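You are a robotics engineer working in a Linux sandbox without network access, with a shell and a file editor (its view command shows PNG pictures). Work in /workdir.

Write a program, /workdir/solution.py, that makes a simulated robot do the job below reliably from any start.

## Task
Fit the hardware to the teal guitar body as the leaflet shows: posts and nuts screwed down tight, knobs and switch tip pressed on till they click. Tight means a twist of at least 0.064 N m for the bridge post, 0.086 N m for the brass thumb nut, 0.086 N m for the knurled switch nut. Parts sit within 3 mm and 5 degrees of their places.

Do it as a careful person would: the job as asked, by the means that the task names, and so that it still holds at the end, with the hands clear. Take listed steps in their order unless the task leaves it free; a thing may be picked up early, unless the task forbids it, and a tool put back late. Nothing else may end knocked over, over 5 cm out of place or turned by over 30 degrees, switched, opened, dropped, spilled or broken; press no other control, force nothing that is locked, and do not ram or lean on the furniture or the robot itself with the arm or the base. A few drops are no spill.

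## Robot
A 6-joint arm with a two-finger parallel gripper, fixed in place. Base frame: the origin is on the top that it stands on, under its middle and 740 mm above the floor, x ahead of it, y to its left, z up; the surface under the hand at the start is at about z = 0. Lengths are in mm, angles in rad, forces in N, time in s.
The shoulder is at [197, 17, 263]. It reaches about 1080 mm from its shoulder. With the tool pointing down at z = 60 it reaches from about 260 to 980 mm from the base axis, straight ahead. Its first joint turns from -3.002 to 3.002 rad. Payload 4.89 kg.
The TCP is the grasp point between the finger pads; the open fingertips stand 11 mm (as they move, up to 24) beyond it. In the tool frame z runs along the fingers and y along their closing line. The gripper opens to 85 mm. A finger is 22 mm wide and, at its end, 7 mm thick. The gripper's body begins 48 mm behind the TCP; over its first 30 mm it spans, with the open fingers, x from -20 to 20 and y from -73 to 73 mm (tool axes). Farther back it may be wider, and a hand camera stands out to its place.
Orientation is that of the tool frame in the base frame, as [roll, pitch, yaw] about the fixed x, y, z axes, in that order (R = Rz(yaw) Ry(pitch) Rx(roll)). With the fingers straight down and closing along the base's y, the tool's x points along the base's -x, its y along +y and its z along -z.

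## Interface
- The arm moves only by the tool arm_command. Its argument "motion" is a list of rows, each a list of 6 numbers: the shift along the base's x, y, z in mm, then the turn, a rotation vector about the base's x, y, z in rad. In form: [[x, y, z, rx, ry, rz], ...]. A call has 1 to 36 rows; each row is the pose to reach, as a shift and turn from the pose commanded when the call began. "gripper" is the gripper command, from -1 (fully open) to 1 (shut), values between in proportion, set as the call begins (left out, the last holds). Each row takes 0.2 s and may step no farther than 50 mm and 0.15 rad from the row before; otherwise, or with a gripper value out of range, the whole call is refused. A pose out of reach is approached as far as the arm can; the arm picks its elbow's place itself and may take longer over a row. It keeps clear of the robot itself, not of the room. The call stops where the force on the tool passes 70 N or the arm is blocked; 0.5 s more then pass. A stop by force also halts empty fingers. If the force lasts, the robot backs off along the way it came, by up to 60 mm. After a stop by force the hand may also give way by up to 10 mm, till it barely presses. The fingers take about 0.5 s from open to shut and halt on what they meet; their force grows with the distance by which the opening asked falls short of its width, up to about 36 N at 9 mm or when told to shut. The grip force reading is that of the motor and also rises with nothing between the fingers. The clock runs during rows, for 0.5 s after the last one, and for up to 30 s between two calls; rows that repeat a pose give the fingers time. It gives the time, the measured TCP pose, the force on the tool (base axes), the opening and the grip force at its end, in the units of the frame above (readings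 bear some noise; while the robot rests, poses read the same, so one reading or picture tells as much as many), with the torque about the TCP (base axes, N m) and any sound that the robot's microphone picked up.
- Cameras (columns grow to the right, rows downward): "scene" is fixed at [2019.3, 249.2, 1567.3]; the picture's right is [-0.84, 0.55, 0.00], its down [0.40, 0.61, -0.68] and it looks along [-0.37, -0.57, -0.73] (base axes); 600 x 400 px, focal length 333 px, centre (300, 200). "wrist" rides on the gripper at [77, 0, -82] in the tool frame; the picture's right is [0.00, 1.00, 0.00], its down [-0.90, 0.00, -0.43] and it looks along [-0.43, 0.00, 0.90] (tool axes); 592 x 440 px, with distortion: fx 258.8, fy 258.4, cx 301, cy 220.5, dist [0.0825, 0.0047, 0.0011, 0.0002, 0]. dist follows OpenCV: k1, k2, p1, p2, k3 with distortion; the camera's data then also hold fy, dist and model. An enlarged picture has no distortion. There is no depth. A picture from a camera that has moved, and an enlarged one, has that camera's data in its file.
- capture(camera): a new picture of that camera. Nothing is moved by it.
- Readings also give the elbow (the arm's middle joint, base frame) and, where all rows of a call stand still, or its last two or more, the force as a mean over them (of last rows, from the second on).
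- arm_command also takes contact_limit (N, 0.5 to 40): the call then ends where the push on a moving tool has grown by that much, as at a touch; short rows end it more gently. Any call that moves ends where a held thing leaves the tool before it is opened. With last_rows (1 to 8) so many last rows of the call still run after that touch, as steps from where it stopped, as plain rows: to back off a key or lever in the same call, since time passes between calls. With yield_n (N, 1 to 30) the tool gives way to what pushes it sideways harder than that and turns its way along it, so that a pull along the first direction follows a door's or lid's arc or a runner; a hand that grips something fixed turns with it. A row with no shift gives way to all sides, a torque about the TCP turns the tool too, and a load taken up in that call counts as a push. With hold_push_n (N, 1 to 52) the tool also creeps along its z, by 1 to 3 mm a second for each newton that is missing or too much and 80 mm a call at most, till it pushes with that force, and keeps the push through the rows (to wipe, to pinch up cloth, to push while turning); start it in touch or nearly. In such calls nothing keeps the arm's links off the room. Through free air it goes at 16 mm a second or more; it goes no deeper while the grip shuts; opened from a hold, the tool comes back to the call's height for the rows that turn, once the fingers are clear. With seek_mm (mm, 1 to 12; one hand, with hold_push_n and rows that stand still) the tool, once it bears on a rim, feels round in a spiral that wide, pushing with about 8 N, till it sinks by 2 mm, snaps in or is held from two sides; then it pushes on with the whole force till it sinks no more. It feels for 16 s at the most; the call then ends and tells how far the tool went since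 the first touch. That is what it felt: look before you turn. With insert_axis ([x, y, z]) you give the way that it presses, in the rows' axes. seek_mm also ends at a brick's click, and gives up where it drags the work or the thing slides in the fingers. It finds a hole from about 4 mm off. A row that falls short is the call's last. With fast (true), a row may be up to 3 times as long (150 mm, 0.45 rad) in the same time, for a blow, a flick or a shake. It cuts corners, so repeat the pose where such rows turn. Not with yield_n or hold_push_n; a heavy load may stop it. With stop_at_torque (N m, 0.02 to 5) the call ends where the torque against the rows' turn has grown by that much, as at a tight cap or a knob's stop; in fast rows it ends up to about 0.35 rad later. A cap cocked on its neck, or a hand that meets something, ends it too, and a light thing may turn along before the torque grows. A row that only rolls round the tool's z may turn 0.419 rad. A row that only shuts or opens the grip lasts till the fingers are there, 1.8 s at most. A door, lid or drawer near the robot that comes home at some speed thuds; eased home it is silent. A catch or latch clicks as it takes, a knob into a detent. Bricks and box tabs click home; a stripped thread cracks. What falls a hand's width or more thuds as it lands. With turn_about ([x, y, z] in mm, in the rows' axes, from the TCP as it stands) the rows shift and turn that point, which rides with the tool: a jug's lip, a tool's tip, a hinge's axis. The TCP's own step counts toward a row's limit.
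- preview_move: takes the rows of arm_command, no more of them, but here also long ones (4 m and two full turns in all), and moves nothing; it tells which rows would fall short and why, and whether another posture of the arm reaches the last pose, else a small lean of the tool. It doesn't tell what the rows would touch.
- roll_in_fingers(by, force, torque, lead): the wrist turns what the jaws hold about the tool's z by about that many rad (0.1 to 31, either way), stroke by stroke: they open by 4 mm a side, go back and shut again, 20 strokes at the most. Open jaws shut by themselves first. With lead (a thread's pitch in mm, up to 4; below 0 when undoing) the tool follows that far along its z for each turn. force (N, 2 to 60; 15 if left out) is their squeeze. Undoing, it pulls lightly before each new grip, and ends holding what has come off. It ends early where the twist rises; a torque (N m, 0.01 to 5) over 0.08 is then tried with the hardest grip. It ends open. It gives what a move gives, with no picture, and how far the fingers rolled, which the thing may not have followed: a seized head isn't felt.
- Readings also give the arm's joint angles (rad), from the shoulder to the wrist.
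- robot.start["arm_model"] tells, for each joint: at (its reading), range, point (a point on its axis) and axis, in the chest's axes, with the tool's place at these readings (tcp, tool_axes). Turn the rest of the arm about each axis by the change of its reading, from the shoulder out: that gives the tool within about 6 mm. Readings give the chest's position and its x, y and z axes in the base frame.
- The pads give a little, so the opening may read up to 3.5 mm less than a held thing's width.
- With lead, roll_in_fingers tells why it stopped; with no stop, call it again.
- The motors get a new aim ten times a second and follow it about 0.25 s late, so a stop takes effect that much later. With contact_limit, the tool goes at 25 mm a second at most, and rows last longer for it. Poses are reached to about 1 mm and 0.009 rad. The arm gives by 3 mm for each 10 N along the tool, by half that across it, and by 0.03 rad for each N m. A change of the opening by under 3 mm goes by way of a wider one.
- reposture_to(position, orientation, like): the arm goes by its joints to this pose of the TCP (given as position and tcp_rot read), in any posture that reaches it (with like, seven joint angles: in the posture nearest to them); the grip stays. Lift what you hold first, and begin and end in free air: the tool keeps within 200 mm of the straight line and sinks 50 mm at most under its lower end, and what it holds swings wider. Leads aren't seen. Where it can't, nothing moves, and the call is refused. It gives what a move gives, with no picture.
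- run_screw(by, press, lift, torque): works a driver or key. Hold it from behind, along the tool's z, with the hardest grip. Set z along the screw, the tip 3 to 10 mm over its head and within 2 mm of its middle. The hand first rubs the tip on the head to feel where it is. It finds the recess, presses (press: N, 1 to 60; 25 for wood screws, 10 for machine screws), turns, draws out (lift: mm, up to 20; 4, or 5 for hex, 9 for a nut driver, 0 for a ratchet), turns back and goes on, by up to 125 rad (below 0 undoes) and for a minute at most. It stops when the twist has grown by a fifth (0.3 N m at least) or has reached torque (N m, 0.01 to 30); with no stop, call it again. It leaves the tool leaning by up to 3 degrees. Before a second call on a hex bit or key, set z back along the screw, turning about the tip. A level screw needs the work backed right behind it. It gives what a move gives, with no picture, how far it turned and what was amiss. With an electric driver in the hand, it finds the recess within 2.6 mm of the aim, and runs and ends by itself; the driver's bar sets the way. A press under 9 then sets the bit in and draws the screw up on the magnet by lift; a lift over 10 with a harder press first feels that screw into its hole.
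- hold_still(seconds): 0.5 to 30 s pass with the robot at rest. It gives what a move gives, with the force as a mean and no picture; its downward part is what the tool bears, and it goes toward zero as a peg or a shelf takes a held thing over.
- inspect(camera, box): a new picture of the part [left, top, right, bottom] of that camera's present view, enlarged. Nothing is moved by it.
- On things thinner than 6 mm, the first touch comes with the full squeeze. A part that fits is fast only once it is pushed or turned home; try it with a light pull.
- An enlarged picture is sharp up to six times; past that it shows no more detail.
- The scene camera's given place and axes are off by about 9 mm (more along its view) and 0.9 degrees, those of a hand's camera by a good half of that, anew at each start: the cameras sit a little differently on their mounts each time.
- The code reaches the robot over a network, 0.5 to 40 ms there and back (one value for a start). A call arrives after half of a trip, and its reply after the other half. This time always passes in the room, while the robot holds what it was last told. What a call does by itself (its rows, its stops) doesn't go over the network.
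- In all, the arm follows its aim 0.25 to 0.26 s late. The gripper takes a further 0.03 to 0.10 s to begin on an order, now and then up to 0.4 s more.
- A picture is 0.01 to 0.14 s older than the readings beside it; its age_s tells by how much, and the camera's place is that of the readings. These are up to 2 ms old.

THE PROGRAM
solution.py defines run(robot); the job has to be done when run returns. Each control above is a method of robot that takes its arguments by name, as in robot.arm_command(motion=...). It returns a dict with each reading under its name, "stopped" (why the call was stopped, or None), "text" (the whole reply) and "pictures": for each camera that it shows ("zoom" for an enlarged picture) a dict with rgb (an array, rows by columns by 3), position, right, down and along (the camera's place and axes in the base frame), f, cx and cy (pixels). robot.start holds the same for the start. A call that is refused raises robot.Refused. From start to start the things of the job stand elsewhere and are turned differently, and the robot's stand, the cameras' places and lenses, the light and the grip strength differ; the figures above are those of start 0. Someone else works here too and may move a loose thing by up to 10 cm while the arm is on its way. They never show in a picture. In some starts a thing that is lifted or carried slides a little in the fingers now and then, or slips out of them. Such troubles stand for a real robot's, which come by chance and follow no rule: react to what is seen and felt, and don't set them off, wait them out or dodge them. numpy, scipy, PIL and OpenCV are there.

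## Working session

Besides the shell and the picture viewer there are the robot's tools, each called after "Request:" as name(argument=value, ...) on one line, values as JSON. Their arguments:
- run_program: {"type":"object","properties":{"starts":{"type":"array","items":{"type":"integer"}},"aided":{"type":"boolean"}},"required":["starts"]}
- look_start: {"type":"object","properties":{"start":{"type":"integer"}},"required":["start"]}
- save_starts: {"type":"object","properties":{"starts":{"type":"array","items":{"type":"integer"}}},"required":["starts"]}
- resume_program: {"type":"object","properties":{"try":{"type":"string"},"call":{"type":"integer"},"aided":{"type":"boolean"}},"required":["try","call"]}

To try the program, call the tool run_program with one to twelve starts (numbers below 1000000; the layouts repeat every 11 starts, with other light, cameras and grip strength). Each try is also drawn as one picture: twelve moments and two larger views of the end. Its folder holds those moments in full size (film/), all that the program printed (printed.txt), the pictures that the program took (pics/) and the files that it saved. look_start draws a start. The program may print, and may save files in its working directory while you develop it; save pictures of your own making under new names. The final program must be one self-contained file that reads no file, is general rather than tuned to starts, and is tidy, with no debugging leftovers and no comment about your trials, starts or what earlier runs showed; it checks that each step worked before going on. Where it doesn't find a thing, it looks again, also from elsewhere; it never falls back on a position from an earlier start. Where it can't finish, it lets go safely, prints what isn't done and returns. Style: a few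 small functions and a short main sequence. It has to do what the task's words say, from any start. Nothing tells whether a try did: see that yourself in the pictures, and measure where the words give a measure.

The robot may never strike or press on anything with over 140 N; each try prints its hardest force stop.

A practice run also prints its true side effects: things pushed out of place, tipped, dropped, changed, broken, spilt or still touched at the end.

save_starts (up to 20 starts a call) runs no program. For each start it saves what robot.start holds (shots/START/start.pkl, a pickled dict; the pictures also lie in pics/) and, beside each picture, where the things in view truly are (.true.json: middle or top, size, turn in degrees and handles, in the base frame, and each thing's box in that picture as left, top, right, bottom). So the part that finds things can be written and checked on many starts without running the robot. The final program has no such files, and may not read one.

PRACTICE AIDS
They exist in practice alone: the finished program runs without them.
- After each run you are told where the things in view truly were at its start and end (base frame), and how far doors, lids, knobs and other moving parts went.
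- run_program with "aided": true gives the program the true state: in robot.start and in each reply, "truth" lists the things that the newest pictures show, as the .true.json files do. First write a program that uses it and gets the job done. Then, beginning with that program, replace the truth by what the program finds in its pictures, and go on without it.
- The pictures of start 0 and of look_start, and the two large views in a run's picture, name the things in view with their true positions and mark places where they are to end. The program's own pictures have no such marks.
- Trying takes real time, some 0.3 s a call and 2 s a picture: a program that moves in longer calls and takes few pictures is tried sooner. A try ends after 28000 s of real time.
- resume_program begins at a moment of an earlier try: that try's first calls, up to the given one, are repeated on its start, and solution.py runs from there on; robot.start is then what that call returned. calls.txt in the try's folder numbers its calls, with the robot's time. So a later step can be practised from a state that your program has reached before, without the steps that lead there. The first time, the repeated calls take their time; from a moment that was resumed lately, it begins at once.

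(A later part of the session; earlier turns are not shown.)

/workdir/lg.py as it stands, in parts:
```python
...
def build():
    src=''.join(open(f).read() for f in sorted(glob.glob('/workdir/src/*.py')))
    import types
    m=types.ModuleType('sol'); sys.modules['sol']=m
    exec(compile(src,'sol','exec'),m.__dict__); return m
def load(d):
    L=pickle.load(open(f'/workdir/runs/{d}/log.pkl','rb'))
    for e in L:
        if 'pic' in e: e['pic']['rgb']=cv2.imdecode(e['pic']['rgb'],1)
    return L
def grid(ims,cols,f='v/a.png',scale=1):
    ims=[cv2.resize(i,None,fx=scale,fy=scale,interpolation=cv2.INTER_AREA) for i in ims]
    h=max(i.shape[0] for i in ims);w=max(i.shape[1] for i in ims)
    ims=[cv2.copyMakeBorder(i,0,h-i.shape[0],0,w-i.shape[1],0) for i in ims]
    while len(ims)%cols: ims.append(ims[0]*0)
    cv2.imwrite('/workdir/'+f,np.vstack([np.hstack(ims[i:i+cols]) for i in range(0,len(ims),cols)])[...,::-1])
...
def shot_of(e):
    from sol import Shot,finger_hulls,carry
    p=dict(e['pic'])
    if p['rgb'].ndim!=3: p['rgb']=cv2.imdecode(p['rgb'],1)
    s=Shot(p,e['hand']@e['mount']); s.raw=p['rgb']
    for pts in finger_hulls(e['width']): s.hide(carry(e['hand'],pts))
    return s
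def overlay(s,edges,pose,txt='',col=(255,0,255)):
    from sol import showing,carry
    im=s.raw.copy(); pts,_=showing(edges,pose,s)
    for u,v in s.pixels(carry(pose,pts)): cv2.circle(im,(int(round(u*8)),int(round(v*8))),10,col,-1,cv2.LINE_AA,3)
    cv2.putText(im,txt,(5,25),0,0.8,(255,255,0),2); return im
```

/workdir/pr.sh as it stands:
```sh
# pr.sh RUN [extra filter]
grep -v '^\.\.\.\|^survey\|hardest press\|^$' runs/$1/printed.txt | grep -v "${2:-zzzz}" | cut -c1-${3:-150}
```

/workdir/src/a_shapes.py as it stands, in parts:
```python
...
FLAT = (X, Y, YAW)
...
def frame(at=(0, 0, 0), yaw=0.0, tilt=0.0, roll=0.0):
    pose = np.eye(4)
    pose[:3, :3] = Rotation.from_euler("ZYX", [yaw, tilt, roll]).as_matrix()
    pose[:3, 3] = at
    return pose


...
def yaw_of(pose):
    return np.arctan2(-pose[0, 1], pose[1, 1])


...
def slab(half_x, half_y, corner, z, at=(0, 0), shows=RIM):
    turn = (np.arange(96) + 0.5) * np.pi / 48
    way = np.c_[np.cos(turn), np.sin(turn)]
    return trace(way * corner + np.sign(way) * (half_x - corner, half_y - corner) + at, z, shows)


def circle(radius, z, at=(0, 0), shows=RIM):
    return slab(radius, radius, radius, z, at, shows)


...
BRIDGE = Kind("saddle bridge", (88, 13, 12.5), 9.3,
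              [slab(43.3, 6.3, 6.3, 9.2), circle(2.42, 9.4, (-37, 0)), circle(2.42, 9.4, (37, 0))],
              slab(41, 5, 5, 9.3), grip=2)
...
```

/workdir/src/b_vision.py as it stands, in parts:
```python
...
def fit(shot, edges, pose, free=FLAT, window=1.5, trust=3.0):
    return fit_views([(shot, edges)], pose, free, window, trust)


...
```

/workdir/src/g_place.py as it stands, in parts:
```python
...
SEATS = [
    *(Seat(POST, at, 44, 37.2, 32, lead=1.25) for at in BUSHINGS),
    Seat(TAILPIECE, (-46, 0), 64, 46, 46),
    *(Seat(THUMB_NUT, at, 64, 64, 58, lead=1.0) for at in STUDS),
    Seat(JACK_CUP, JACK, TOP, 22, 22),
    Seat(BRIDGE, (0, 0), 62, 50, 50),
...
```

```bash
cd /workdir && cat h0.txt | cut -c1-140
```

```text
132 0 bridge post 0 [ 253. -547.   57.] d 1 true [ 1.81  0.55 -0.  ] false [0.9  0.97 1.11] 63
132 1 bridge post 0 [ 328. -531.   57.] d 0 true [ 1.76  0.23 -0.  ] false [1.15 1.22 1.31] 282
132 2 brass thumb nut 180 [ 376. -335.   47.] d 24 true [ 1.5   0.16 -0.  ] false [] 83
132 3 jack cup 79 [ 327. -323.   45.] d 61 true [ 0.91  3.91 -1.38] false [0.95 0.96 0.97] 106
132 4 switch nut no truth
132 5 switch tip no truth
132 6 control knob 0 [ 262. -363.   50.] d 2 true [ 1.85  0.26 -0.  ] false [0.87 1.39 1.39] 41
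132 7 control knob 137 [ 320. -372.   46.] d 37 true [ 0.96  0.79 -3.14] false [0.9  0.9  0.93] 25
132 8 saddle bridge 0 [ 376. -602.   48.] d 1 true [ 1.48  2.52 -0.  ] false [1.01 1.03 1.51] 28
132 9 slim pickup ring 60 [ 308. -391.   55.] d 17 true [0 0 0] false [0.68 0.75 0.77] 37
133 0 bridge post 121 [ 226. -631.    9.] d 34 true [ 0.81  0.78 -2.1 ] false [0.83 0.84 0.88] 164
133 1 brass thumb nut 90 [ 297. -344.   50.] d 11 true [ 0.92  1.33 -0.  ] false [] 35
133 2 jack cup 180 [ 396. -909.   13.] d 134 true [0 0 0] false [1.01 1.03 1.04] 62
133 3 switch nut 90 [ 336. -320.   42.] d 145 true [0 0 0] false [0.98 1.19 1.2 ] 24
133 4 switch tip 90 [ 243. -206.    4.] d 11 true [ 1.29  3.96 -0.  ] false [] 18
133 5 control knob 180 [ 272. -299.   50.] d 30 true [ 1.29  0.18 -3.14] false [0.77 0.78 0.78] 21
133 6 control knob 180 [ 383. -525.   50.] d 41 true [ 1.51  0.56 -3.14] false [0.56 0.69 1.55] 18
133 7 silver pickup 0 [ 310. -430.   43.] d 1 true [ 1.57  0.48 -0.  ] false [0.65 0.84 0.87] 14
133 8 slim white pickup 90 [ 431. -164.   31.] d 14 true [ 0.95  4.91 -0.  ] false [0.76 0.85 0.88] 16
133 9 saddle bridge 0 [ 366. -624.   48.] d 0 true [ 1.54  2.83 -0.  ] false [1.05 1.05 1.48] 20
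134 0 bridge post 65 [ 180. -655.    9.] d 23 true [ 1.01  0.76 -1.17] false [0.85 0.86 0.91] 89
134 1 bridge post 65 [ 260. -317.   51.] d 15 true [ 1.11  0.38 -1.17] false [1.08 1.23 1.26] 88
134 2 brass thumb nut 90 [ 280. -284.   50.] d 9 true [ 1.51  0.3  -1.57] false [] 17
134 3 jack cup 79 [ 348. -700.   13.] d 24 true [ 0.84  0.52 -1.38] false [1.06 1.12 1.12] 26
134 4 switch nut 0 [ 212. -546.   46.] d 5 true [ 1.91  0.18 -0.  ] false [0.99 1.02 1.02] 23
134 5 switch tip 90 [ 289. -105.    5.] d 43 true [ 1.41  0.46 -1.57] false [] 17
134 6 control knob 180 [ 315. -436.   40.] d 37 true [ 1.37  0.49 -3.14] false [0.67 0.68 1.07] 26
134 7 control knob 180 [ 215. -449.   50.] d 37 true [ 1.51  0.98 -3.14] false [1.11 1.22 1.24] 39
134 8 slim pickup ring 0 [317. -96.   4.] d 31 true [ 1.79  0.33 -0.  ] false [1.12 1.13 1.22] 29
134 9 silver pickup 0 [ 341. -399.   53.] d 1 true [ 1.58  0.47 -0.  ] false [1.02 1.02 1.04] 19
135 0 bridge post 65 [ 325. -425.   41.] d 81 true [0 0 0] false [1.02 1.24 1.3 ] 105
135 1 bridge post 0 [ 316. -542.   57.] d 1 true [ 1.76  0.46 -0.  ] false [1.03 1.1  1.2 ] 115
135 2 brass thumb nut 90 [ 290. -423.   40.] d 21 true [ 0.87  2.54 -0.  ] false [] 42
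135 3 jack cup 180 [ 360. -392.   54.] d 45 true [ 1.    2.83 -0.  ] false [0.81 0.82 0.83] 64
135 4 switch nut no truth
135 5 switch tip no truth
135 6 control knob 180 [ 205. -537.   50.] d 32 true [ 1.32  0.38 -3.14] false [1.25 1.54 1.57] 61
135 7 control knob no truth
135 8 slim pickup ring 10 [ 332. -317.   43.] d 1 true [ 1.43  1.19 -0.  ] false [0.68 0.8  0.88] 35
135 9 silver pickup 25 [ 442. -203.   26.] d 27 true [ 1.12  4.2  -0.  ] false [0.58 0.79 0.94] 33
135 10 saddle bridge 90 [ 389. -640.    6.] d 4 true [ 1.26  1.43 -0.  ] false [0.96 1.24 1.33] 39
136 0 bridge post 121 [512. 308.  51.] d 22 true [ 1.14  0.37 -2.1 ] false [1.45 1.46 1.49] 111
136 1 brass thumb nut 90 [471. 239.  40.] d 13 true [ 0.91  2.18 -0.  ] false [] 30
136 2 jack cup 180 [602. 191.  55.] d 46 true [ 1.   3.8 -0. ] false [0.91 0.94 0.94] 37
136 3 switch nut 90 [375. 244.  42.] d 8 true [0 0 0] false [1.06 1.2  1.2 ] 21
136 4 switch tip 0 [218. 207.   9.] d 0 true [ 1.91  0.7  -0.  ] false [] 20
136 5 control knob 136 [307. 275.  39.] d 21 true [ 1.23  1.28 -3.14] false [0.92 0.92 1.17] 32
136 6 control knob 180 [392. 279.  50.] d 31 true [ 1.14  0.38 -3.14] false [0.76 0.87 0.89] 21
136 7 tailpiece 0 [576. 259.  52.] d 0 true [ 1.85  0.35 -0.  ] false [1.03 1.04 1.08] 20
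136 8 switch disc 0 [229. 180.   1.] d 4 true [ 1.92  0.25 -0.  ] false [0.51 0.56 0.59] 2
136 9 silver pickup 0 [333. 365.  53.] d 0 true [ 1.69  0.56 -0.  ] false [0.59 0.61 0.85] 19
137 0 bridge post 0 [ 226. -582.   57.] d 1 true [ 1.84  0.71 -0.  ] false [0.74 1.06 1.18] 63
137 1 bridge post 0 [ 285. -585.   57.] d 1 true [ 1.8   0.55 -0.  ] false [1.07 1.1  1.13] 69
137 2 brass thumb nut 90 [ 287. -379.   40.] d 13 true [ 0.93  2.4  -0.  ] false [] 16
137 3 jack cup 79 [ 323. -436.   45.] d 36 true [ 0.85  4.33 -1.38] false [0.93 0.94 0.97] 34
137 4 switch nut 90 [ 374. -502.   52.] d 9 true [ 1.12  1.64 -1.57] false [1.12 1.18 1.24] 22
137 5 switch tip 90 [ 232. -263.   46.] d 12 true [ 1.37  4.08 -0.  ] false [] 20
137 6 control knob 180 [ 368. -290.   50.] d 39 true [ 1.37  0.48 -3.14] false [0.94 1.   1.1 ] 31
137 7 control knob 180 [ 349. -561.   50.] d 37 true [ 1.38  0.56 -3.14] false [0.9  1.23 1.24] 26
137 8 saddle bridge 90 [ 349. -541.   48.] d 7 true [ 1.18  0.79 -0.  ] false [0.57 0.57 1.13] 23
137 9 silver pickup 0 [ 330. -399.   53.] d 9 true [ 1.69  0.24 -0.  ] false [0.95 0.98 1.01] 20
137 10 wide pickup ring 0 [ 345. -303.   45.] d 28 true [ 1.79  0.65 -0.  ] false [0.98 0.98 1.04] 24
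138 0 bridge post 65 [ 345. -265.   51.] d 14 true [ 1.01  0.59 -1.17] false [0.99 0.99 0.99] 76
138 1 bridge post 0 [ 337. -529.   57.] d 1 true [ 1.78  0.41 -0.  ] false [1.32 1.4  1.44] 72
138 2 brass thumb nut 180 [ 223. -533.   47.] d 23 true [0 0 0] false [] 24
138 3 jack cup 0 [ 375. -769.   25.] d 1 true [ 1.73  0.36 -0.  ] false [0.95 0.96 0.97] 38
138 4 switch nut no truth
138 5 switch tip no truth
138 6 control knob no truth
138 7 control knob no truth
138 8 slim white pickup 90 [ 413. -221.    9.] d 54 true [ 0.99  3.55 -0.  ] false [0.82 0.93 0.94] 15
139 0 bridge post 65 [ 246. -406.   51.] d 21 true [ 1.03  0.52 -1.17] false [0.73 0.8  0.98] 70
139 1 bridge post 0 [ 333. -511.   57.] d 0 true [ 1.83  0.5  -0.  ] false [1.11 1.28 1.46] 65
139 2 brass thumb nut 90 [ 286. -426.   40.] d 23 true [ 0.89  0.55 -0.  ] false [] 17
139 3 jack cup 79 [ 397. -276.   55.] d 21 true [0 0 0] false [0.86 0.92 0.92] 27
139 4 switch nut no truth
139 5 switch tip no truth
139 6 control knob 180 [ 371. -552.   50.] d 36 true [ 1.47  0.56 -3.14] false [1.52 1.53 1.66] 21
139 7 control knob 180 [ 243. -568.   50.] d 39 true [ 1.24  0.37 -3.14] false [1.23 1.5  1.51] 18
139 8 tailpiece 90 [ 370. -707.   10.] d 21 true [ 1.16  3.95 -0.  ] false [1.07 1.09 1.12] 14
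139 9 silver pickup 0 [ 429. -269.   53.] d 1 true [ 1.55  0.2  -0.  ] false [0.77 0.79 0.79] 15
139 10 saddle bridge 119 [ 309. -463.   49.] d 17 true [ 1.16  1.06 -0.  ] false [0.77 0.95] 13
140 0 bridge post 65 [564. 166.  51.] d 14 true [ 0.98  4.94 -1.57] false [0.95 1.03 1.07] 54
140 1 bridge post 96 [722. 166.   9.] d 51 true [0 0 0] false [0.82 0.85 0.92] 50
140 2 brass thumb nut 180 [417. 307.  47.] d 23 true [ 1.54  0.41 -0.  ] false [] 12
140 3 jack cup 79 [770. 374.  13.] d 28 true [0 0 0] false [0.85 0.86 0.87] 22
140 4 switch nut no truth
140 5 switch tip no truth
140 6 control knob 180 [420. 195.  50.] d 30 true [ 1.15  0.26 -3.14] false [1.09 1.16 1.26] 20
140 7 control knob 90 [370. 272.  44.] d 28 true [ 1.32  0.04 -1.57] false [0.79 0.79 0.79] 18
140 8 switch disc 0 [310. 188.  43.] d 1 true [ 1.88  0.36 -0.  ] false [0.52 0.66 0.71] 2
140 9 slim pickup ring 44 [368. 279.  53.] d 3 true [ 0.99  1.53 -0.  ] false [0.81 0.94 1.01] 16
141 0 bridge post 121 [ 235. -580.   51.] d 48 true [ 1.07  1.35 -0.  ] false [0.95 1.06 1.2 ] 53
141 1 bridge post 121 [ 260. -657.    9.] d 33 true [ 0.98  3.28 -0.  ] false [0.87 0.92 0.94] 56
141 2 brass thumb nut 180 [ 368. -577.   47.] d 25 true [ 1.44  0.84 -0.  ] false [] 15
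141 3 jack cup 180 [ 315. -655.   13.] d 60 true [ 1.05  4.76 -0.  ] false [0.91 0.91 0.95] 26
141 4 switch nut no truth
141 5 switch tip no truth
141 6 control knob no truth
141 7 control knob 180 [ 404. -517.   50.] d 44 true [ 1.43  0.72 -3.14] false [0.69 1.45 1.48] 20
141 8 slim pickup ring 0 [ 328. -340.   46.] d 0 true [ 1.71  0.27 -0.  ] false [0.7  0.73] 16
141 9 switch disc 0 [ 243. -188.    1.] d 1 true [ 1.93  0.61 -0.  ] false [0.59 0.59 0.6 ] 2
141 10 saddle bridge 0 [ 422. -649.    6.] d 2 true [ 1.52  0.7  -0.  ] false [1.02 1.19 1.41] 16
142 0 bridge post 121 [ 287. -670.    9.] d 36 true [ 0.96  0.54 -2.1 ] false [0.76 0.76 0.76] 55
142 1 bridge post 0 [ 347. -480.   52.] d 1 true [ 1.87  0.4  -0.  ] false [1.46 1.52 1.53] 51
142 2 brass thumb nut 180 [ 355. -281.   47.] d 22 true [ 1.45  0.27 -0.  ] false [] 13
142 3 jack cup 79 [ 298. -676.   13.] d 71 true [0 0 0] false [0.92 0.93 0.95] 22
142 4 switch tip 90 [ 244. -524.   47.] d 8 true [ 1.38  0.43 -1.57] false [] 15
142 5 control knob 180 [ 370. -383.   50.] d 38 true [ 1.3   1.13 -3.14] false [0.49 0.51 0.53] 16
142 6 control knob 180 [ 424. -280.   50.] d 43 true [ 1.23  0.18 -3.14] false [0.94 0.96 1.49] 19
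142 7 slim white pickup 180 [ 382. -201.   11.] d 55 true [ 1.31  0.27 -0.  ] false [0.57 1.13 1.19] 11
142 8 switch disc 0 [ 230. -132.    1.] d 0 true [ 1.93  0.44 -0.  ] false [0.65 0.68 0.68] 2
142 9 saddle bridge 12 [ 310. -480.   59.] d 1 true [ 1.47  1.56 -0.  ] false [0.82 0.84 0.91] 12
```

```bash
cd /workdir && cat sec.py; for s in 144 145 147; do echo "### $s"; bash pr.sh 027_start$s | grep -B8 -A12 'did not close' | head -44; done
```

```text
import sys,re
# sec.py run t0 t1
t0,t1=float(sys.argv[2]),float(sys.argv[3]); on=False
for l in open(f'/workdir/runs/{sys.argv[1]}/printed.txt'):
    m=re.match(r'[a-z ]+ \(.*\) ([\d.]+)$',l.rstrip())
    if m: on=t0-1<=float(m[1])<=t1+1
    if on and 'stops so far' not in l and not l.startswith('...') and not (l.startswith('survey') and len(sys.argv)<5): print(l.rstrip()[:150 if not l.startswith('survey') else 900])
### 144
leaflet [ 10. 200.] 8 0.40034825
body [ 310.24 -480.07   -0.01] 90.12965793987611
===== bridge post (0, 37) 76.5
  missing []
  grip 8.9 of 8.9 yaw 0 tilt 0.4 [ 2.5   0.   40.29] clear 7
  measure 14 [0.05 0.83 0.  ] 0.0 1.72
  measure 15 [ 0.18 -0.03  0.  ] 0.0 1.21
  width 4.1 7.01 [ 2.21 -0.1   4.01]
bridge post: the fingers did not close on it, trying again
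  TROUBLE at 150.4 [ 145.3 -712.4   48.3] [ 140.59 -712.3    19.  ]
  lead 21 [ 139.81 -712.55   20.48] -0.0 0 1.86
    both 26 [ 139.89 -712.53   16.12] -0.0 0.0 0 0.42 bottom 1.1
  lead 21 [ 139.81 -712.55   19.68] -0.0 0 1.85
    both 27 [ 139.88 -712.51   16.17] -0.0 0.0 0 0.37 bottom 1.2
  lead 22 [ 133.2  -648.24   39.11] -1.57 11 1.12
    both 28 [ 134.29 -654.91   66.03] -1.57 0.0 11 0.27 bottom 57.0
  lead 22 [ 136.11 -665.41   68.99] -1.57 9 1.07
    both 29 [ 134.96 -658.83   38.19] -1.57 0.0 8 0.23 bottom 29.2
  missing ['black pickup']
  grip 9.4 of 9.4 yaw -30 tilt 0.4 [ 2.17 -1.25 40.29] clear 4
  measure 38 [0.41 0.39 0.  ] 0.0 1.77
--
  measure 45 [0.   0.15 0.  ] 0.0 1.32
  rolled 19.722 [ 0.13 -0.2 ] 1.6 None
  rolled 5.55 [-0.27  0.1 ] 0.1 the twist at the wrist rose to the torque asked for
===== bridge post (0, -37) 483.5
  grip 8.9 of 8.9 yaw 0 tilt 0.4 [ 2.5   0.   40.29] clear 8
  measure 46 [0.39 1.13 0.  ] 0.0 1.79
  measure 47 [-0.35 -0.35  0.  ] 0.0 1.21
  width 3.9 6.65 [ 2.2  -0.53  4.11]
bridge post: the fingers did not close on it, trying again
  TROUBLE at 499.0 [ 131.4 -751.8   48.4] [ 126.7  -751.27   19.  ]
  lead 53 [ 125.54 -751.61   19.63] -0.0 0 1.83
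    both 58 [ 125.59 -751.49   19.25] -0.0 0.0 0 0.73 bottom 4.2
  grip 8.9 of 8.9 yaw -30 tilt 0.4 [ 2.17 -1.25 40.29] clear 4
  measure 59 [-0.14  0.24  0.  ] 0.0 1.75
  measure 60 [-0.21  0.    0.  ] 0.0 1.37
  width 17.7 0.18 [-0.41  0.31 -0.04]
  measure 61 [-0.14  0.33  0.  ] 0.0 1.28
  body 62 [-0.02 -0.12] -0.06 0.94 [ 310.19 -479.82] 90.08
  in hand 63 [ 13.5    0.35 -37.99] [-0.02 -0.01 -0.    0.   -0.   -0.  ] 0.77 17.7
   above [-0.01 -0.22 45.75] 0.02 0.1 17.7  enough 39.9
   sunk [-0.21 -0.29 37.75] 0.06 1.2 17.7 stopped in row 9: th enough 39.9
### 145
leaflet [ 40. 225.] -12 0.60711086
body [ 310.21 -479.8    -0.01] 89.84576175970608
===== bridge post (0, 37) 78.3
  missing []
  grip 6.4 of 6.4 yaw 0 tilt 0.2 [-0.97  0.   39.62] clear 28
  measure 18 [-0.53 -0.35  0.  ] 0.0 1.31
  measure 19 [-0.14 -0.    0.  ] 0.0 1.66
  width 3.9 7.51 [ 0.55 -0.32  3.88]
bridge post: the fingers did not close on it, trying again
  TROUBLE at 183.4 [  91.2 -708.7   47.5] [  91.62 -708.38   19.  ]
  lead 25 [  90.91 -708.98   20.4 ] -0.0 0 1.9
    both 30 [  91.05 -708.68   19.13] -0.0 0.0 0 0.5 bottom 4.1
  lead 25 [  90.91 -708.98   19.56] -0.0 0 1.89
    both 31 [  91.   -709.08   15.52] -0.0 0.0 0 0.41 bottom 0.5
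  lead 24 [  79.2  -743.74   64.93] -1.57 -165 0.88
  lead 24 [  79.67 -745.97   58.08] -1.57 -162 0.87
  missing []
  grip 6.9 of 6.9 yaw -30 tilt 0.2 [-0.84  0.48 39.62] clear 31
  measure 39 [-0.29 -0.29  0.  ] 0.0 1.39
  measure 40 [-0.19 -0.02  0.  ] 0.0 1.61
  width 18.0 0.21 [ 0.39  0.51 -0.12]
### 147
  measure 25 [0.2  0.15 0.  ] 0.0 1.34
  rolled 19.722 [-0.08 -0.32] 1.5 None
  rolled 5.62 [ 0.22 -0.42] -0.5 the twist at the wrist rose to the torque asked for
===== bridge post (0, -37) 335.2
  grip 8.9 of 8.9 yaw 90 tilt 0.4 [ 0.    2.5  40.29] clear 5
  measure 26 [-0.11 -0.04  0.  ] 0.0 1.78
  measure 27 [-0.44 -0.33  0.  ] 0.0 1.38
  width 3.9 6.9 [0.61 1.69 3.91]
bridge post: the fingers did not close on it, trying again
  TROUBLE at 350.7 [647.   59.6  48.2] [646.39  55.41  19.  ]
  lead 33 [646.84  53.36  21.49] -0.0 0 1.92
    both 38 [646.49  53.51  19.1 ] -0.0 0.0 0 0.51 bottom 4.1
  grip 11.7 of 11.7 yaw 60 tilt 0.6 [ 3.4   5.89 39.9 ] clear 24
  measure 39 [-0.21  0.01  0.  ] 0.0 1.8
  measure 40 [ 0.01 -0.05  0.  ] 0.0 1.24
  width 17.4 0.05 [0.62 0.69 0.2 ]
  measure 41 [-0.19  0.04  0.  ] 0.0 1.13
  body 42 [0.34 0.1 ] 0.0 0.82 [529.56 259.92] -179.86
  in hand 43 [ 16.32   0.32 -37.45] [-0.04  0.04 -0.    0.   -0.    0.  ] 0.8 17.4
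   above [-0.24  0.09 45.9 ] 0.01 -0.2 17.4  enough 39.9
   sunk [ 0.36 -0.01 37.3 ] 0.01 2.4 17.4  enough 39.9
```

```bash
cd /workdir && python - <<'E'
import re,glob,collections
R=collections.defaultdict(list)
for f in sorted(glob.glob('runs/02[567]_*/printed.txt')):
    kind=None
    for l in open(f):
        m=re.match(r'===== ([a-z ]+) ',l)
        if m: kind=m[1]
        m=re.match(r'  grip .* tilt (\S+) ',l)
        if m: tilt=float(m[1])
        m=re.match(r'  width (\S+) (\S+) \[(.*)\]',l)
        if m: R[kind,tilt].append((float(m[1]),float(m[2]),float(m[3].split()[2])))
for k in sorted(R):
    v=R[k]; odd=[x for x in v if abs(x[1])>2.5 or abs(x[2])>1.2]
    print(k,len(v),'w',min(x[0] for x in v),max(x[0] for x in v),'odd',odd[:6])
E
python - <<'E'
import pickle,numpy as np
np.set_printoptions(precision=2,suppress=True,linewidth=200)
for s,t0,t1 in ((144,143,151),(145,176,184),(147,343,351)):
    C=pickle.load(open(f'/workdir/runs/027_start{s}/cmd.pkl','rb'))
    for c in C:
        if t0<=c['clock']<=t1: print(s,c['clock'],c['goal'][:3,3],c['pose'][:3,3],c['force'],c['width'],c['opt'],(c['stopped'] or '')[:40])
E
```

```text
('black pickup', -0.0) 12 w 37.7 38.4 odd []
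('brass thumb nut', -0.0) 30 w 15.0 16.1 odd []
('brass thumb nut', 0.2) 4 w 15.7 16.2 odd []
('brass thumb nut', 0.4) 5 w 15.1 16.0 odd []
('bridge post', -0.37) 1 w 17.3 17.3 odd []
('bridge post', -0.0) 39 w 17.3 18.3 odd []
('bridge post', 0.2) 6 w 3.9 18.0 odd [(3.9, 7.51, 3.88)]
('bridge post', 0.4) 10 w 3.8 18.2 odd [(3.8, 6.43, 4.01), (4.1, 7.11, 4.01), (4.1, 7.01, 4.01), (3.9, 6.65, 4.11), (3.9, 6.9, 3.91)]
('bridge post', 0.6) 2 w 17.4 17.5 odd []
('control knob', -0.0) 71 w 22.9 24.5 odd []
('control knob', 0.2) 3 w 23.2 23.4 odd []
('jack cup', -0.0) 22 w 28.2 29.1 odd []
('jack cup', 0.2) 7 w 28.4 29.0 odd []
('saddle bridge', -0.0) 15 w 12.6 13.1 odd []
('saddle bridge', 0.2) 5 w 12.7 12.9 odd []
('silver pickup', -0.0) 14 w 37.7 38.2 odd []
('silver pickup', 0.2) 3 w 37.9 38.1 odd []
('slim pickup ring', -0.0) 8 w 3.4 26.5 odd []
('slim pickup ring', 0.2) 11 w 26.1 26.5 odd [(26.5, 3.82, 0.48)]
('slim white pickup', -0.0) 15 w 17.8 18.4 odd []
('switch disc', 0.4) 8 w 32.0 32.9 odd []
('switch disc', 0.6) 9 w 32.0 33.1 odd []
('switch nut', -0.0) 11 w 19.0 20.1 odd []
('switch nut', 0.4) 2 w 18.6 19.8 odd []
('switch nut', 0.6) 18 w 18.8 20.3 odd [(19.2, 2.37, 1.55)]
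('switch nut', 0.75) 1 w 19.2 19.2 odd []
('switch tip', -0.37) 1 w 8.8 8.8 odd []
('switch tip', 0.6) 20 w 8.7 9.4 odd []
('switch tip', 0.65) 1 w 8.5 8.5 odd [(8.5, 1.55, 1.89)]
('switch tip', 0.75) 11 w 8.7 9.6 odd []
('tailpiece', -0.0) 15 w 18.6 19.1 odd []
('wide pickup ring', -0.0) 8 w 45.9 46.8 odd [(46.5, 2.57, 0.39)]
('wide pickup ring', 0.2) 15 w 45.9 46.7 odd []
144 143.9 [ 166.41 -713.13   99.56] [ 166.5 -713.4  100.4] [ 0.4 -0.1  0.5] 25.0 {} 
144 145.3 [ 150.88 -712.3    64.41] [ 151.1 -712.4   64.9] [-0.2 -0.3  0.3] 25.0 {} 
144 146.6 [ 150.88 -712.3    62.71] [ 151.  -712.8   63.1] [ 0.4 -0.2 -0.2] 25.0 {} 
144 148.7 [ 143.09 -712.3    44.29] [ 143.8 -712.    44.3] [ 0.5  0.9 -1.4] 25.0 {'contact_limit': 8} 
144 150.4 [ 143.8 -712.    44.3] [ 145.3 -712.4   48.3] [3.6 0.4 9. ] 4.1 {'gripper': 1.0} 
145 176.8 [ 103.11 -708.03  102.43] [ 104.1 -708.8  100.8] [ 0.1 -0.8  0.7] 25.3 {} 
145 178.2 [  94.63 -708.38   64.93] [  94.1 -707.5   64.7] [ 0.1  0.3 -0.2] 25.3 {} 
145 179.6 [  94.63 -708.38   63.23] [  94.6 -708.2   63.8] [ 0.3  0.4 -0.7] 25.3 {} 
145 181.7 [  90.65 -708.38   43.62] [  90.7 -708.2   44.1] [ 0.9  1.  -0.5] 25.3 {'contact_limit': 8} 
145 183.4 [  90.7 -708.2   44.1] [  91.2 -708.7   47.5] [2.1 2.7 8.6] 3.9 {'gripper': 1.0} 
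147 344.2 [646.5   81.32  99.56] [645.9  81.2  99.3] [-0.9 -0.2 -0.7] 24.7 {} 
147 345.7 [646.39  65.7   64.41] [647.   65.1  64.3] [ 0.5  0.  -0.1] 24.7 {} 
147 347.0 [646.39  65.7   62.71] [646.6  66.2  62.8] [-0.4 -0.5  0.1] 24.7 {} 
147 349.1 [646.39  57.91  44.29] [645.9  58.   44.6] [-0.2 -0.3 -1.1] 24.7 {'contact_limit': 8} 
147 350.7 [645.9  58.   44.6] [647.   59.6  48.2] [-1.5  3.3  9.4] 3.9 {'gripper': 1.0} 
```

```bash
cd /workdir && bash pr.sh 027_start144 | sed -n '/===== saddle bridge/,/===== switch disc/p' | head -70
```

```text
===== saddle bridge (0, 0) 1210.7
  grip 4.1 of 4.1 yaw -159 tilt -0.0 [ 0.   0.  26.3] clear 133
  measure 95 [ 0.41 -0.15  0.  ] 0.02 1.6
  measure 96 [0.05 0.29 0.  ] -0.01 1.67
  width 12.6 0.05 [0.22 0.22 0.5 ]
  measure 97 [ 0.14 -0.03 -0.  ] -0.01 1.38
   >> 1229.3 stopped in row 8: the held thing left the tool; the commanded pose is now the measured one
saddle bridge: it slipped out of the fingers, trying again
  TROUBLE at 1229.3 [ 348.  -605.5   82.8] [ 347.95 -605.74   62.25]
  lead 105 [ 381.97 -679.47    7.77] -0.0 32 1.76
    both 108 [ 382.36 -679.57    6.68] -0.0 0.0 32 0.73 bottom 0.4
  grip 5.9 of 5.9 yaw -148 tilt -0.0 [-20.    0.   26.3] clear 123
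  measure 109 [-0.43 -0.28  0.  ] 0.03 1.62
  measure 110 [ 0.22  0.26 -0.  ] 0.02 1.57
  width 13.1 -0.06 [0.31 0.12 0.17]
  measure 111 [ 0.29 -0.01 -0.  ] 0.13 1.37
  body 112 [-0.04 -0.02] 0.01 0.94 [ 310.15 -480.15] 90.04
  in hand 113 [-19.97   0.17 -26.43] [-0.    0.03 -0.    0.   -0.   -0.  ] 0.56 13.1
  SLID [-4.33  0.    4.06  0.    0.   -0.  ] 0.83
   above [-0.    0.02 66.7 ] -0.2 7.5 13.1  enough 53.5
   sunk [-0.03  0.12 66.53] -0.2 1.0 13.1 stopped in row 5: th enough 53.5
  STUCK
  body 114 [0.1  0.04] 0.1 0.94 [ 310.11 -480.05] 90.15
  in hand 115 [-24.29   0.16 -22.36] [ 0.17  0.02  0.    0.   -0.   -0.  ] 0.64 13.1
   above [-0.01 -0.38 66.23] 0.21 5.7 13.1  enough 53.5
   STUCK [ 0.14 -0.26 66.18] 0.15 1.4 13.1 stopped in row 5: th enough 53.5
   >> 1319.7 the tool went since the first touch: [3.9, -0.4, -12.1]
   >> 1319.7 stopped in row 4: it sank and bears again, or is held from two sides; the commanded pose is now the measured one
   sunk [-3.76  0.28 54.5 ] 0.15 6.8 13.1 stopped in row 4: it enough 53.5
  STUCK
  body 116 [-0.15  0.06] -0.07 0.94 [ 310.04 -480.2 ] 90.07
  in hand 117 [-24.13   0.18 -22.36] [ 0.26 -0.03 -0.   -0.    0.   -0.  ] 0.65 13.1
   above [-0.16  0.79 66.7 ] -0.0 4.8 13.1  enough 53.5
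   STUCK [-0.12  0.82 66.65] 0.05 1.1 13.1 stopped in row 5: th enough 53.5
   >> 1340.7 the tool went since the first touch: [3.7, 0.6, -12.0]
   >> 1340.7 stopped in row 4: it sank and bears again, or is held from two sides; the commanded pose is now the measured one
   sunk [-3.48 -0.27 54.4 ] -0.0 7.1 13.1 stopped in row 4: it enough 53.5
  STUCK
  body 118 [-0.05 -0.09] 0.0 0.94 [ 310.13 -480.26] 90.07
  in hand 119 [-23.86   0.16 -22.36] [-0.03 -0.   -0.    0.   -0.    0.  ] 0.62 13.1
   above [ 0.28 -0.13 66.2 ] 0.06 5.5 13.1  enough 53.5
   STUCK [ 0.08  0.17 66.2 ] 0.06 1.2 13.1 stopped in row 5: th enough 53.5
   >> 1360.5 the tool went since the first touch: [3.3, 0.4, -12.1]
   >> 1360.5 stopped in row 4: it sank and bears again, or is held from two sides; the commanded pose is now the measured one
   sunk [-3.46 -0.28 54.05] 0.06 6.6 13.1 stopped in row 4: it enough 53.5
  STUCK
saddle bridge: it did not go onto its mate, trying again
  TROUBLE at 1371.8 [ 365.5 -690.5   26.5] [ 382.63 -680.28    6.3 ]
  lead 125 [ 382.67 -680.52    5.79] -0.0 31 1.66
    both 130 [ 382.95 -680.14    7.66] -0.0 0.0 31 0.52 bottom 1.4
  grip 5.9 of 5.9 yaw -149 tilt 0.2 [ 0.95 -0.   28.  ] clear 106
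  measure 131 [-0.09 -0.12  0.  ] 0.1 1.45
  measure 132 [ 0.38  0.37 -0.  ] -0.01 1.35
  width 12.9 0.26 [-0.28 -0.83 -0.01]
  measure 133 [ 0.87 -0.41 -0.  ] 0.18 1.17
  body 134 [0.33 0.04] -0.07 0.89 [ 310.09 -479.93] 90.01
  in hand 135 [  5.19   0.2  -27.51] [-0.96  0.07 -0.    0.   -0.   -0.  ] 0.7 12.9
  SLID [ 1.26 -0.   -2.7  -0.   -0.    0.  ] 0.89
   above [ 0.6  -0.53 64.22] -0.05 -0.6 12.9  enough 53.5
   sunk [ 0.4  -0.23 49.82] -0.05 2.4 12.9  enough 53.5
  measure 136 [ 0.64 -0.23 -0.  ] -0.21 1.69
===== switch disc (186, 80) 1452.2
```

```bash
cd /workdir && bash pr.sh 027_start153 | sed -n '/===== switch tip/,/===== control knob/p' | head -70; bash pr.sh 027_start149 | sed -n '/===== bridge post/,/===== tailp/p' | head -40
```

```text
===== switch tip (186, 80) 1405.2
  grip 9.0 of 7.2 yaw 0 tilt 0.75 [ 8.5   0.   29.26] clear 88
  measure 108 [0.56 1.19 0.  ] 0.0 1.57
  measure 109 [-0.04  0.2   0.  ] 0.0 1.61
  width 8.9 0.19 [ 0.88  0.19 -0.36]
  measure 110 [-0.07  1.14  0.  ] 0.0 1.4
switch tip: it slipped out of the fingers, trying again
  TROUBLE at 1439.9 [ 279.8 -293.4   91.5] [ 270.37 -292.47   71.09]
  lead 120 [ 310.57 -240.77   32.79] -0.0 0 1.37
    both 121 [ 311.28 -239.88   28.62] -0.0 0.0 0 0.57 bottom 20.1
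  grip 40.0 of 40.0 yaw -180 tilt -0.0 [ 0.    0.   28.28] clear 87
  measure 122 [ 1.28 -0.29  0.  ] 0.0 0.83
switch tip: it is not where it was expected, trying again
  TROUBLE at 1487.0 [ 310.7 -241.3  108.8] [ 311.28 -239.88   28.62]
  lead 128 [ 312.13 -240.13   32.75] -0.0 0 1.23
    both 133 [ 312.12 -240.46   41.56] -0.0 0.0 0 0.56 bottom 33.1
  grip 40.0 of 40.0 yaw 180 tilt -0.0 [ 0.    0.   28.28] clear 93
  measure 134 [ 5.78 -0.04  0.  ] 0.0 0.78
switch tip: it is not where it was expected, trying again
  TROUBLE at 1534.8 [ 310.7 -240.7  122. ] [ 312.12 -240.46   41.56]
  lead 140 [ 311.73 -240.25   38.12] -0.0 0 1.29
    both 145 [ 311.71 -240.34   41.52] -0.0 0.0 0 0.57 bottom 33.0
  grip 40.5 of 40.5 yaw 150 tilt -0.0 [ 0.    0.   28.28] clear 93
  measure 146 [ 5.37 -3.56  0.  ] 0.0 0.85
switch tip: it is not where it was expected, trying again
  TROUBLE at 1584.0 [ 312.4 -241.7  120.8] [ 311.71 -240.34   41.52]
  lead 152 [ 312.09 -239.88   38.94] -0.0 0 1.29
    both 157 [ 312.22 -239.68   29.16] -0.0 0.0 0 0.46 bottom 20.7
  lead 152 [ 309.63 -242.86   33.94] -1.57 -130 1.27
    both 158 [ 309.65 -242.88   30.68] -1.57 0.0 -130 0.77 bottom 26.2
  grip 45.3 of 45.3 yaw -130 tilt -0.37 [22.7  -0.   13.54] clear 131
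  measure 159 [ 0.11 -0.05 -0.  ] -0.79 1.43
  measure 160 [ 0.41  0.19 -0.  ] 0.6 1.26
  width 8.8 -0.05 [-0.01  0.01  0.02]
  measure 161 [ 0.79 -0.41 -0.  ] 1.36 1.09
  body 162 [ 1.91 -2.3 ] 0.7 0.63 [ 313.19 -477.46] 90.6
  in hand 163 [  4.08   1.17 -26.02] [ 0.02  0.    0.   -0.   -0.   -0.  ] 0.77 8.8
   above [ 0.14 -1.15 71.29] 0.17 0.0 8.8  enough 64.7
   sunk [-0.03  0.69 62.05] -0.18 6.2 8.8  enough 64.7
   >> 1672.1 heard: snap
===== control knob (-86, -104) 1675.8
===== bridge post (0, 37) 76.2
  missing []
  grip 4.0 of 4.0 yaw 180 tilt -0.0 [ 0.    0.   37.92] clear 115
  measure 18 [-0.36 -0.16  0.  ] 0.0 1.27
  measure 19 [0.38 0.09 0.  ] 0.0 1.47
  width 17.6 0.18 [ 0.38 -0.32 -0.22]
  measure 20 [-0.2  -0.74  0.  ] 0.0 1.23
  body 21 [0.26 0.24] -0.05 0.82 [ 309.96 -479.82] 90.17
  in hand 22 [  0.66   0.09 -37.7 ] [-0.    0.02  0.    0.    0.   -0.  ] 0.75 17.6
   above [ 0.27 -0.87 46.25] 0.23 -0.1 17.6  enough 39.9
   sunk [ 0.29  0.03 37.45] 0.11 5.9 17.6  enough 39.9
  rolled 19.722 [0.34 0.83] 2.1 None
  rolled 5.428 [-0.06  0.63] 5.3 the grip shut on nothing
bridge post: it did not screw down tight, trying again
  TROUBLE at 304.8 [ 272.9 -479.3   75.2] [ 272.96 -479.93   52.15]
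  lead 28 [ 272.94 -479.09   49.49] -0.0 0 1.9
    both 33 [ 272.96 -479.1    47.54] -0.0 0.0 0 0.75 bottom 32.5
  regrip [133.64   6.4   96.74]
  grip 0.0 of 0.0 yaw 180 tilt -0.0 [ 0.    0.   37.92] clear 81
  measure 34 [-0.01 -0.37  0.  ] 0.0 1.36
  measure 35 [ 0.45 -0.01  0.  ] 0.0 1.52
  width 17.7 0.13 [0.55 0.27 0.04]
  measure 36 [0.45 0.07 0.  ] 0.0 1.49
  rolled 0.035 [ 0.74 -0.2 ] 0.6 the twist at the wrist rose to the torque asked for
===== bridge post (0, -37) 401.1
  grip 4.0 of 4.0 yaw 180 tilt -0.0 [ 0.    0.   37.92] clear 120
  measure 37 [-0.73 -0.87  0.  ] 0.0 1.3
  measure 38 [ 0.25 -0.07  0.  ] 0.0 1.42
  width 17.7 0.1 [-0.46 -0.66  0.38]
  measure 39 [-0.16 -0.92  0.  ] 0.0 1.32
  body 40 [0.21 0.12] -0.22 0.81 [ 309.84 -479.62] 89.95
  in hand 41 [ -0.38   0.2  -38.3 ] [-0.02  0.03 -0.    0.   -0.   -0.  ] 0.81 17.7
   above [-0.15  0.73 46.35] 0.28 -0.4 17.7  enough 39.9
   sunk [ 0.25  0.23 37.15] 0.28 -1.1 17.7 stopped in row 9: th enough 39.9
  rolled 19.548 [-0.44  0.45] 1.2 None
  rolled 5.445 [0.26 0.15] -0.4 the twist at the wrist rose to the torque asked for
===== tailpiece (-46, 0) 532.9
```

```bash
cd /workdir && python - <<'E'
import lg; S=lg.build()
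from sol import *
L=lg.load('027_start144')
e=L[113]; s=lg.shot_of(e)
pose=e['hand']@frame((-19.97,0.17,-26.43))
a=lg.overlay(s,BRIDGE.edges,pose,'expected'); b=lg.overlay(s,BRIDGE.edges,pose@frame((-4.33,0,4.06)),'slid')
lg.grid([s.raw,a,b],3)
E
```

```text
(no output)
```

View /workdir/v/a.png

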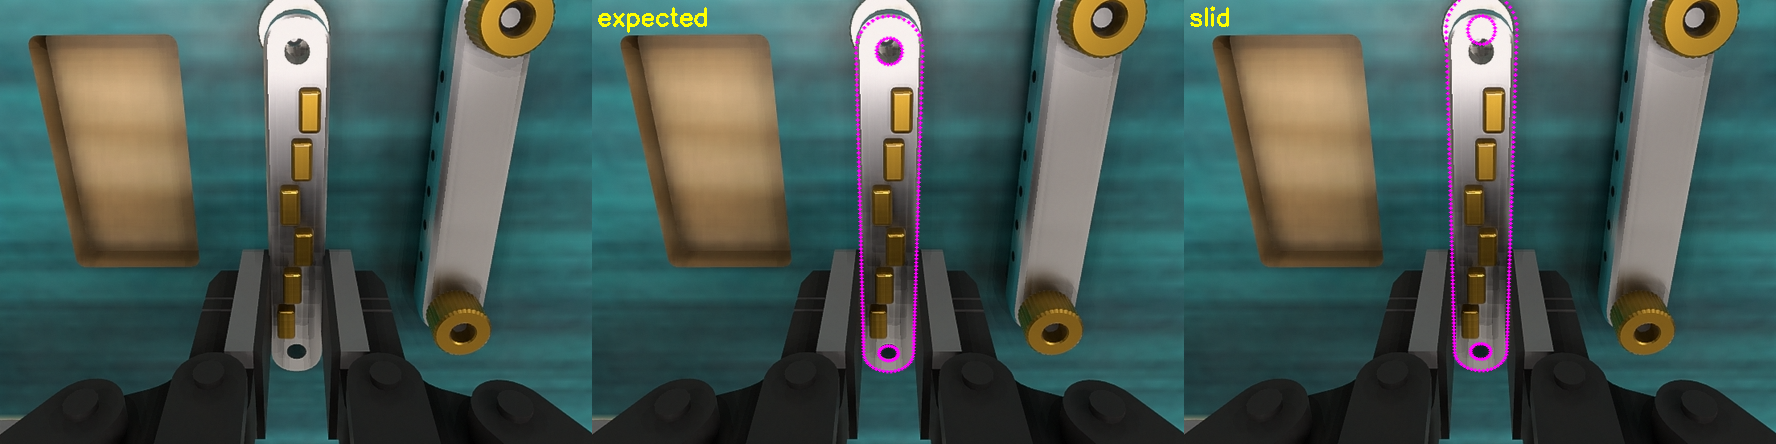

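```bash
cd /workdir && python - <<'E'
import re,glob,collections,numpy as np
R=collections.defaultdict(list); M=collections.defaultdict(list);B=collections.defaultdict(list)
for f in sorted(glob.glob('runs/027_*/printed.txt')):
    if '151' in f: continue
    kind=None
    for l in open(f):
        m=re.match(r'===== ([a-z ]+) ',l)
        if m: kind=m[1]
        if l.startswith('  in hand'): R[kind].append(float(l.split()[-2]))
        if l.startswith('  measure'): M[kind].append(float(l.split()[-1]))
        if l.startswith('  body'): B[kind].append(float(l.split(']')[1].split()[1]))
for k in R: print(f'{k:20s} in hand',np.percentile(R[k],[0,10,50]).round(2),'measure',np.percentile(M[k],[0,10,50]).round(2),'body',np.percentile(B[k],[0,10,50]).round(2))
E
cat > tn.py <<'E'
import lg,glob,re; S=lg.build()
from sol import *
import sys,pickle
KINDS={k.name:k for k in [s.kind for s in SEATS]}
def shots(name):
    out=[]
    for f in sorted(glob.glob('runs/027_*/printed.txt')):
        if '151' in f: continue
        L=pickle.load(open(f.replace('printed.txt','log.pkl'),'rb')); kind=None
        for l in open(f):
            m=re.match(r'===== ([a-z ]+) ',l)
            if m: kind=m[1]
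            if kind!=name: continue
            if l.startswith('  in hand'):
                e=L[int(l.split()[2])]; k=KINDS[name]
                out.append(('hand',lg.shot_of(e),frame(e['point']-(0,0,k.face),yaw_of(e['hand'])),f[14:17]+':'+l.split()[2]))
            if l.startswith('  measure'):
                e=L[int(l.split()[1])]; k=KINDS[name]
                T=[t for t in e['truth'] or [] if t['name']==name and norm(np.array(t['centre'])-e['point'])<6]
                if T: out.append(('meas',lg.shot_of(e),frame(e['point']-(0,0,k.size[2]/2),np.radians(T[0]['yaw']-90)),f[14:17]+':'+l.split()[1]))
    return out
E
python - <<'E'
from tn import *
D=[d for d in shots('saddle bridge') if d[3] not in ('144:115','144:117','144:119')]
def ev(hx,hy,z,r=2.42,zh=9.4):
    ed=np.vstack([slab(hx,hy,hy,z),circle(r,zh,(-37,0)),circle(r,zh,(37,0))])
    sh=np.array([fit(s,ed,p,FLAT,1.5)[1] for _,s,p,_ in D]); h=np.array([d[0]=='hand' for d in D])
    return np.r_[sh[h].mean(),sh[h].min(),sh[~h].mean(),sh[~h].min()]
print(len(D))
for hx,hy,z in product((43.3,43.6,43.9),(6.3,6.4,6.5),(8.6,9.2)): print(hx,hy,z,ev(hx,hy,z))
E
```

```text
bridge post          in hand [0.71 0.75 0.83] measure [1.1  1.22 1.37] body [0.76 0.8  0.82]
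tailpiece            in hand [0.76 0.86 0.98] measure [1.35 1.43 1.68] body [0.75 0.81 0.84]
brass thumb nut      in hand [0.72 0.86 0.92] measure [1.09 1.25 1.54] body [0.7  0.71 0.8 ]
jack cup             in hand [0.83 0.85 0.93] measure [1.47 1.5  1.59] body [0.77 0.77 0.8 ]
saddle bridge        in hand [0.49 0.58 0.73] measure [0.11 1.38 1.57] body [0.87 0.89 0.94]
switch disc          in hand [0.63 0.69 0.8 ] measure [1.31 1.4  1.76] body [0.6  0.71 0.82]
switch nut           in hand [0.7  0.79 0.99] measure [1.02 1.34 1.52] body [0.72 0.74 0.82]
silver pickup        in hand [0.67 0.72 0.73] measure [1.2  1.28 1.46] body [0.78 0.79 0.86]
slim white pickup    in hand [0.78 0.8  0.86] measure [1.06 1.27 1.66] body [0.66 0.72 0.83]
black pickup         in hand [0.84 0.86 0.93] measure [1.28 1.33 1.54] body [0.71 0.72 0.8 ]
wide pickup ring     in hand [0.37 0.78 0.94] measure [1.45 1.61 1.76] body [0.46 0.52 0.68]
slim pickup ring     in hand [0.62 0.73 0.84] measure [0.04 1.55 1.74] body [0.44 0.5  0.65]
switch tip           in hand [0.68 0.72 0.87] measure [0.78 1.16 1.56] body [0.63 0.63 0.76]
control knob         in hand [0.89 0.93 0.97] measure [1.62 1.7  1.77] body [0.32 0.53 0.7 ]
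58
43.3 6.3 8.6 [0.6  0.45 0.64 0.5 ]
43.3 6.3 9.2 [0.74 0.59 0.75 0.51]
43.3 6.4 8.6 [0.69 0.56 0.7  0.57]
43.3 6.4 9.2 [0.76 0.65 0.78 0.55]
43.3 6.5 8.6 [0.68 0.52 0.7  0.58]
43.3 6.5 9.2 [0.77 0.64 0.79 0.52]
43.6 6.3 8.6 [0.67 0.52 0.71 0.5 ]
43.6 6.3 9.2 [0.77 0.49 0.78 0.51]
43.6 6.4 8.6 [0.75 0.62 0.76 0.62]
43.6 6.4 9.2 [0.79 0.56 0.81 0.49]
43.6 6.5 8.6 [0.75 0.6  0.77 0.57]
43.6 6.5 9.2 [0.8  0.57 0.81 0.43]
43.9 6.3 8.6 [0.69 0.46 0.75 0.53]
43.9 6.3 9.2 [0.78 0.53 0.8  0.55]
43.9 6.4 8.6 [0.76 0.43 0.81 0.55]
43.9 6.4 9.2 [0.79 0.45 0.83 0.57]
43.9 6.5 8.6 [0.77 0.38 0.82 0.53]
43.9 6.5 9.2 [0.79 0.45 0.82 0.5 ]
```

```bash
cd /workdir && bash pr.sh 027_start144 | sed -n '/===== black pickup/,/===== switch tip/p' | grep -v 'above\|sunk\|width' | head -60; grep '^survey' runs/027_start144/printed.txt | grep -o "('[a-z ]*pickup', [^)]*)" ; grep '^survey' runs/027_start153/printed.txt | grep -o "('\(bridge post\|brass thumb nut\|post holder\)', [^)]*)"; python - <<'E'
import pickle
for s in (144,153):
    L=pickle.load(open(f'/workdir/runs/027_start{s}/log.pkl','rb'))
    print([(i,e['clock']) for i,e in enumerate(L) if e['tag'].startswith('look<survey')])
E
```

```text
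===== black pickup (160, 0) 1758.0
  missing ['black pickup']
  lead 189 [ 293.2  -494.75   63.92] -0.0 0 0.83
  lead 189 [ 313.33 -501.     11.93] -0.0 0 0.81
  lead 182 [ 146.86 -533.96   49.11] -0.0 99 0.56
  lead 182 [ 140.99 -535.33   34.04] -0.0 100 0.51
  lead 236 [ 450.83 -164.5     9.19] -0.0 8 1.26
    both 241 [ 450.44 -164.46   11.01] -0.0 -0.02 8 0.61 bottom -0.4
  grip 0.2 of 0.2 yaw -172 tilt 0.0 [ 0.   0.  34.3] clear 133
  measure 242 [-0.49 -0.14 -0.  ] -0.06 1.58
  measure 243 [-0.21 -0.13 -0.  ] 0.05 1.4
  measure 244 [ 0.48 -0.33  0.  ] 0.14 1.29
  body 245 [ 0.05 -0.29] -0.0 0.72 [ 310.79 -479.11] 89.94
  in hand 246 [ -0.29   0.33 -34.49] [-0.04 -0.    0.   -0.   -0.   -0.  ] 0.89 37.7
  measure 247 [ 0.05 -0.4   0.  ] -0.07 1.63
===== wide pickup ring (50, 0) 1993.8
  grip 8.1 of 3.1 yaw 31 tilt 0.2 [18.53  0.   24.97] clear 132
  measure 248 [-0.02  0.23 -0.  ] 0.04 1.91
  measure 249 [-0.17 -0.13 -0.  ] 0.01 1.87
  measure 250 [-0.32 -0.03 -0.  ] 0.07 1.78
  body 251 [0.07 0.69] -0.17 0.64 [ 310.09 -479.04] 89.77
  in hand 252 [-13.49  -0.05 -27.85] [-0.42 -0.41  0.    0.    0.    0.01] 0.37 45.9
  SLID [-2.03  0.01 -0.7  -0.    0.    0.  ] 0.45
  measure 253 [-0.11 -0.25  0.  ] -0.03 1.6
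===== slim pickup ring (105, 0) 2045.7
  grip 6.4 of 4.0 yaw 2 tilt 0.2 [-1.04  0.   27.08] clear 133
  measure 254 [-0.05  0.   -0.  ] 0.08 1.86
  measure 255 [-0.26 -1.89 -0.  ] -11.01 0.04
slim pickup ring: it is not where it was expected, trying again
  TROUBLE at 2059.0 [308.5 -80.7  26.4] [309.59 -80.63   3.5 ]
  lead 262 [338.22 -33.76   4.54] -0.0 0 1.92
    both 266 [338.08 -33.61   3.86] -0.0 0.0 0 0.98 bottom 0.4
  grip 4.5 of 3.2 yaw 180 tilt -0.0 [10.   -0.   25.37] clear 133
  measure 267 [ 0.07 -0.56 -0.  ] -0.02 1.9
  measure 268 [ 0.12 -0.04 -0.  ] 0.05 1.85
  measure 269 [ 0.03 -0.34  0.  ] -0.18 1.73
  body 270 [-0.2  -0.48] 0.12 0.77 [ 310.57 -479.25] 89.9
  in hand 271 [ 10.62   0.18 -25.54] [-0.03  0.   -0.   -0.   -0.    0.  ] 0.79 26.4
  measure 272 [0.09 0.27 0.  ] -0.24 1.51
===== wide pickup ring (160, 0) 2139.6
  grip 10.6 of 9.4 yaw 166 tilt -0.0 [-10.     0.    23.21] clear 133
  measure 273 [-0.56 -0.21  0.  ] 0.06 1.88
  measure 274 [ 0.23  0.28 -0.  ] 0.01 1.84
  measure 275 [ 0.09 -0.16 -0.  ] -0.15 1.72
  body 276 [-0.11 -0.01] -0.18 0.7 [ 310.58 -479.36] 89.72
  in hand 277 [ 10.     0.33 -23.68] [ 0.04 -0.04 -0.   -0.    0.   -0.  ] 0.95 46.0
  measure 278 [ 0.01 -0.14 -0.  ] 0.1 1.66
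===== switch tip (186, 80) 2174.0
('silver pickup', [437.8, 11.3, 0.0], np.float64(1.8)
('slim white pickup', [455.1, -115.3, 0.0], np.float64(1.69)
('black pickup', [450.4, -164.1, 0.0], np.float64(1.68)
('silver pickup', [438.3, 11.1, 0.0], np.float64(1.81)
('slim white pickup', [455.5, -115.6, 0.0], np.float64(1.7)
('brass thumb nut', [244.3, -863.8, 16.0], np.float64(1.88)
('brass thumb nut', [248.2, -822.0, 16.0], np.float64(1.87)
('bridge post', [256.7, -739.1, 4.0], np.float64(1.74)
('bridge post', [252.6, -781.1, 4.0], np.float64(1.57)
[(10, 83.0), (11, 99.4), (12, 119.0), (13, 130.3), (30, 239.7), (31, 256.8), (32, 276.0), (33, 289.4), (34, 302.4), (35, 307.3), (36, 317.7), (37, 329.3), (163, 1763.7), (164, 1771.7), (165, 1786.1), (166, 1794.0), (167, 1803.4), (168, 1807.8), (169, 1818.0), (170, 1829.7)]
[(10, 83.8), (11, 101.3), (12, 120.5), (13, 133.1), (14, 145.9), (15, 149.9), (16, 159.5), (17, 170.8)]
```

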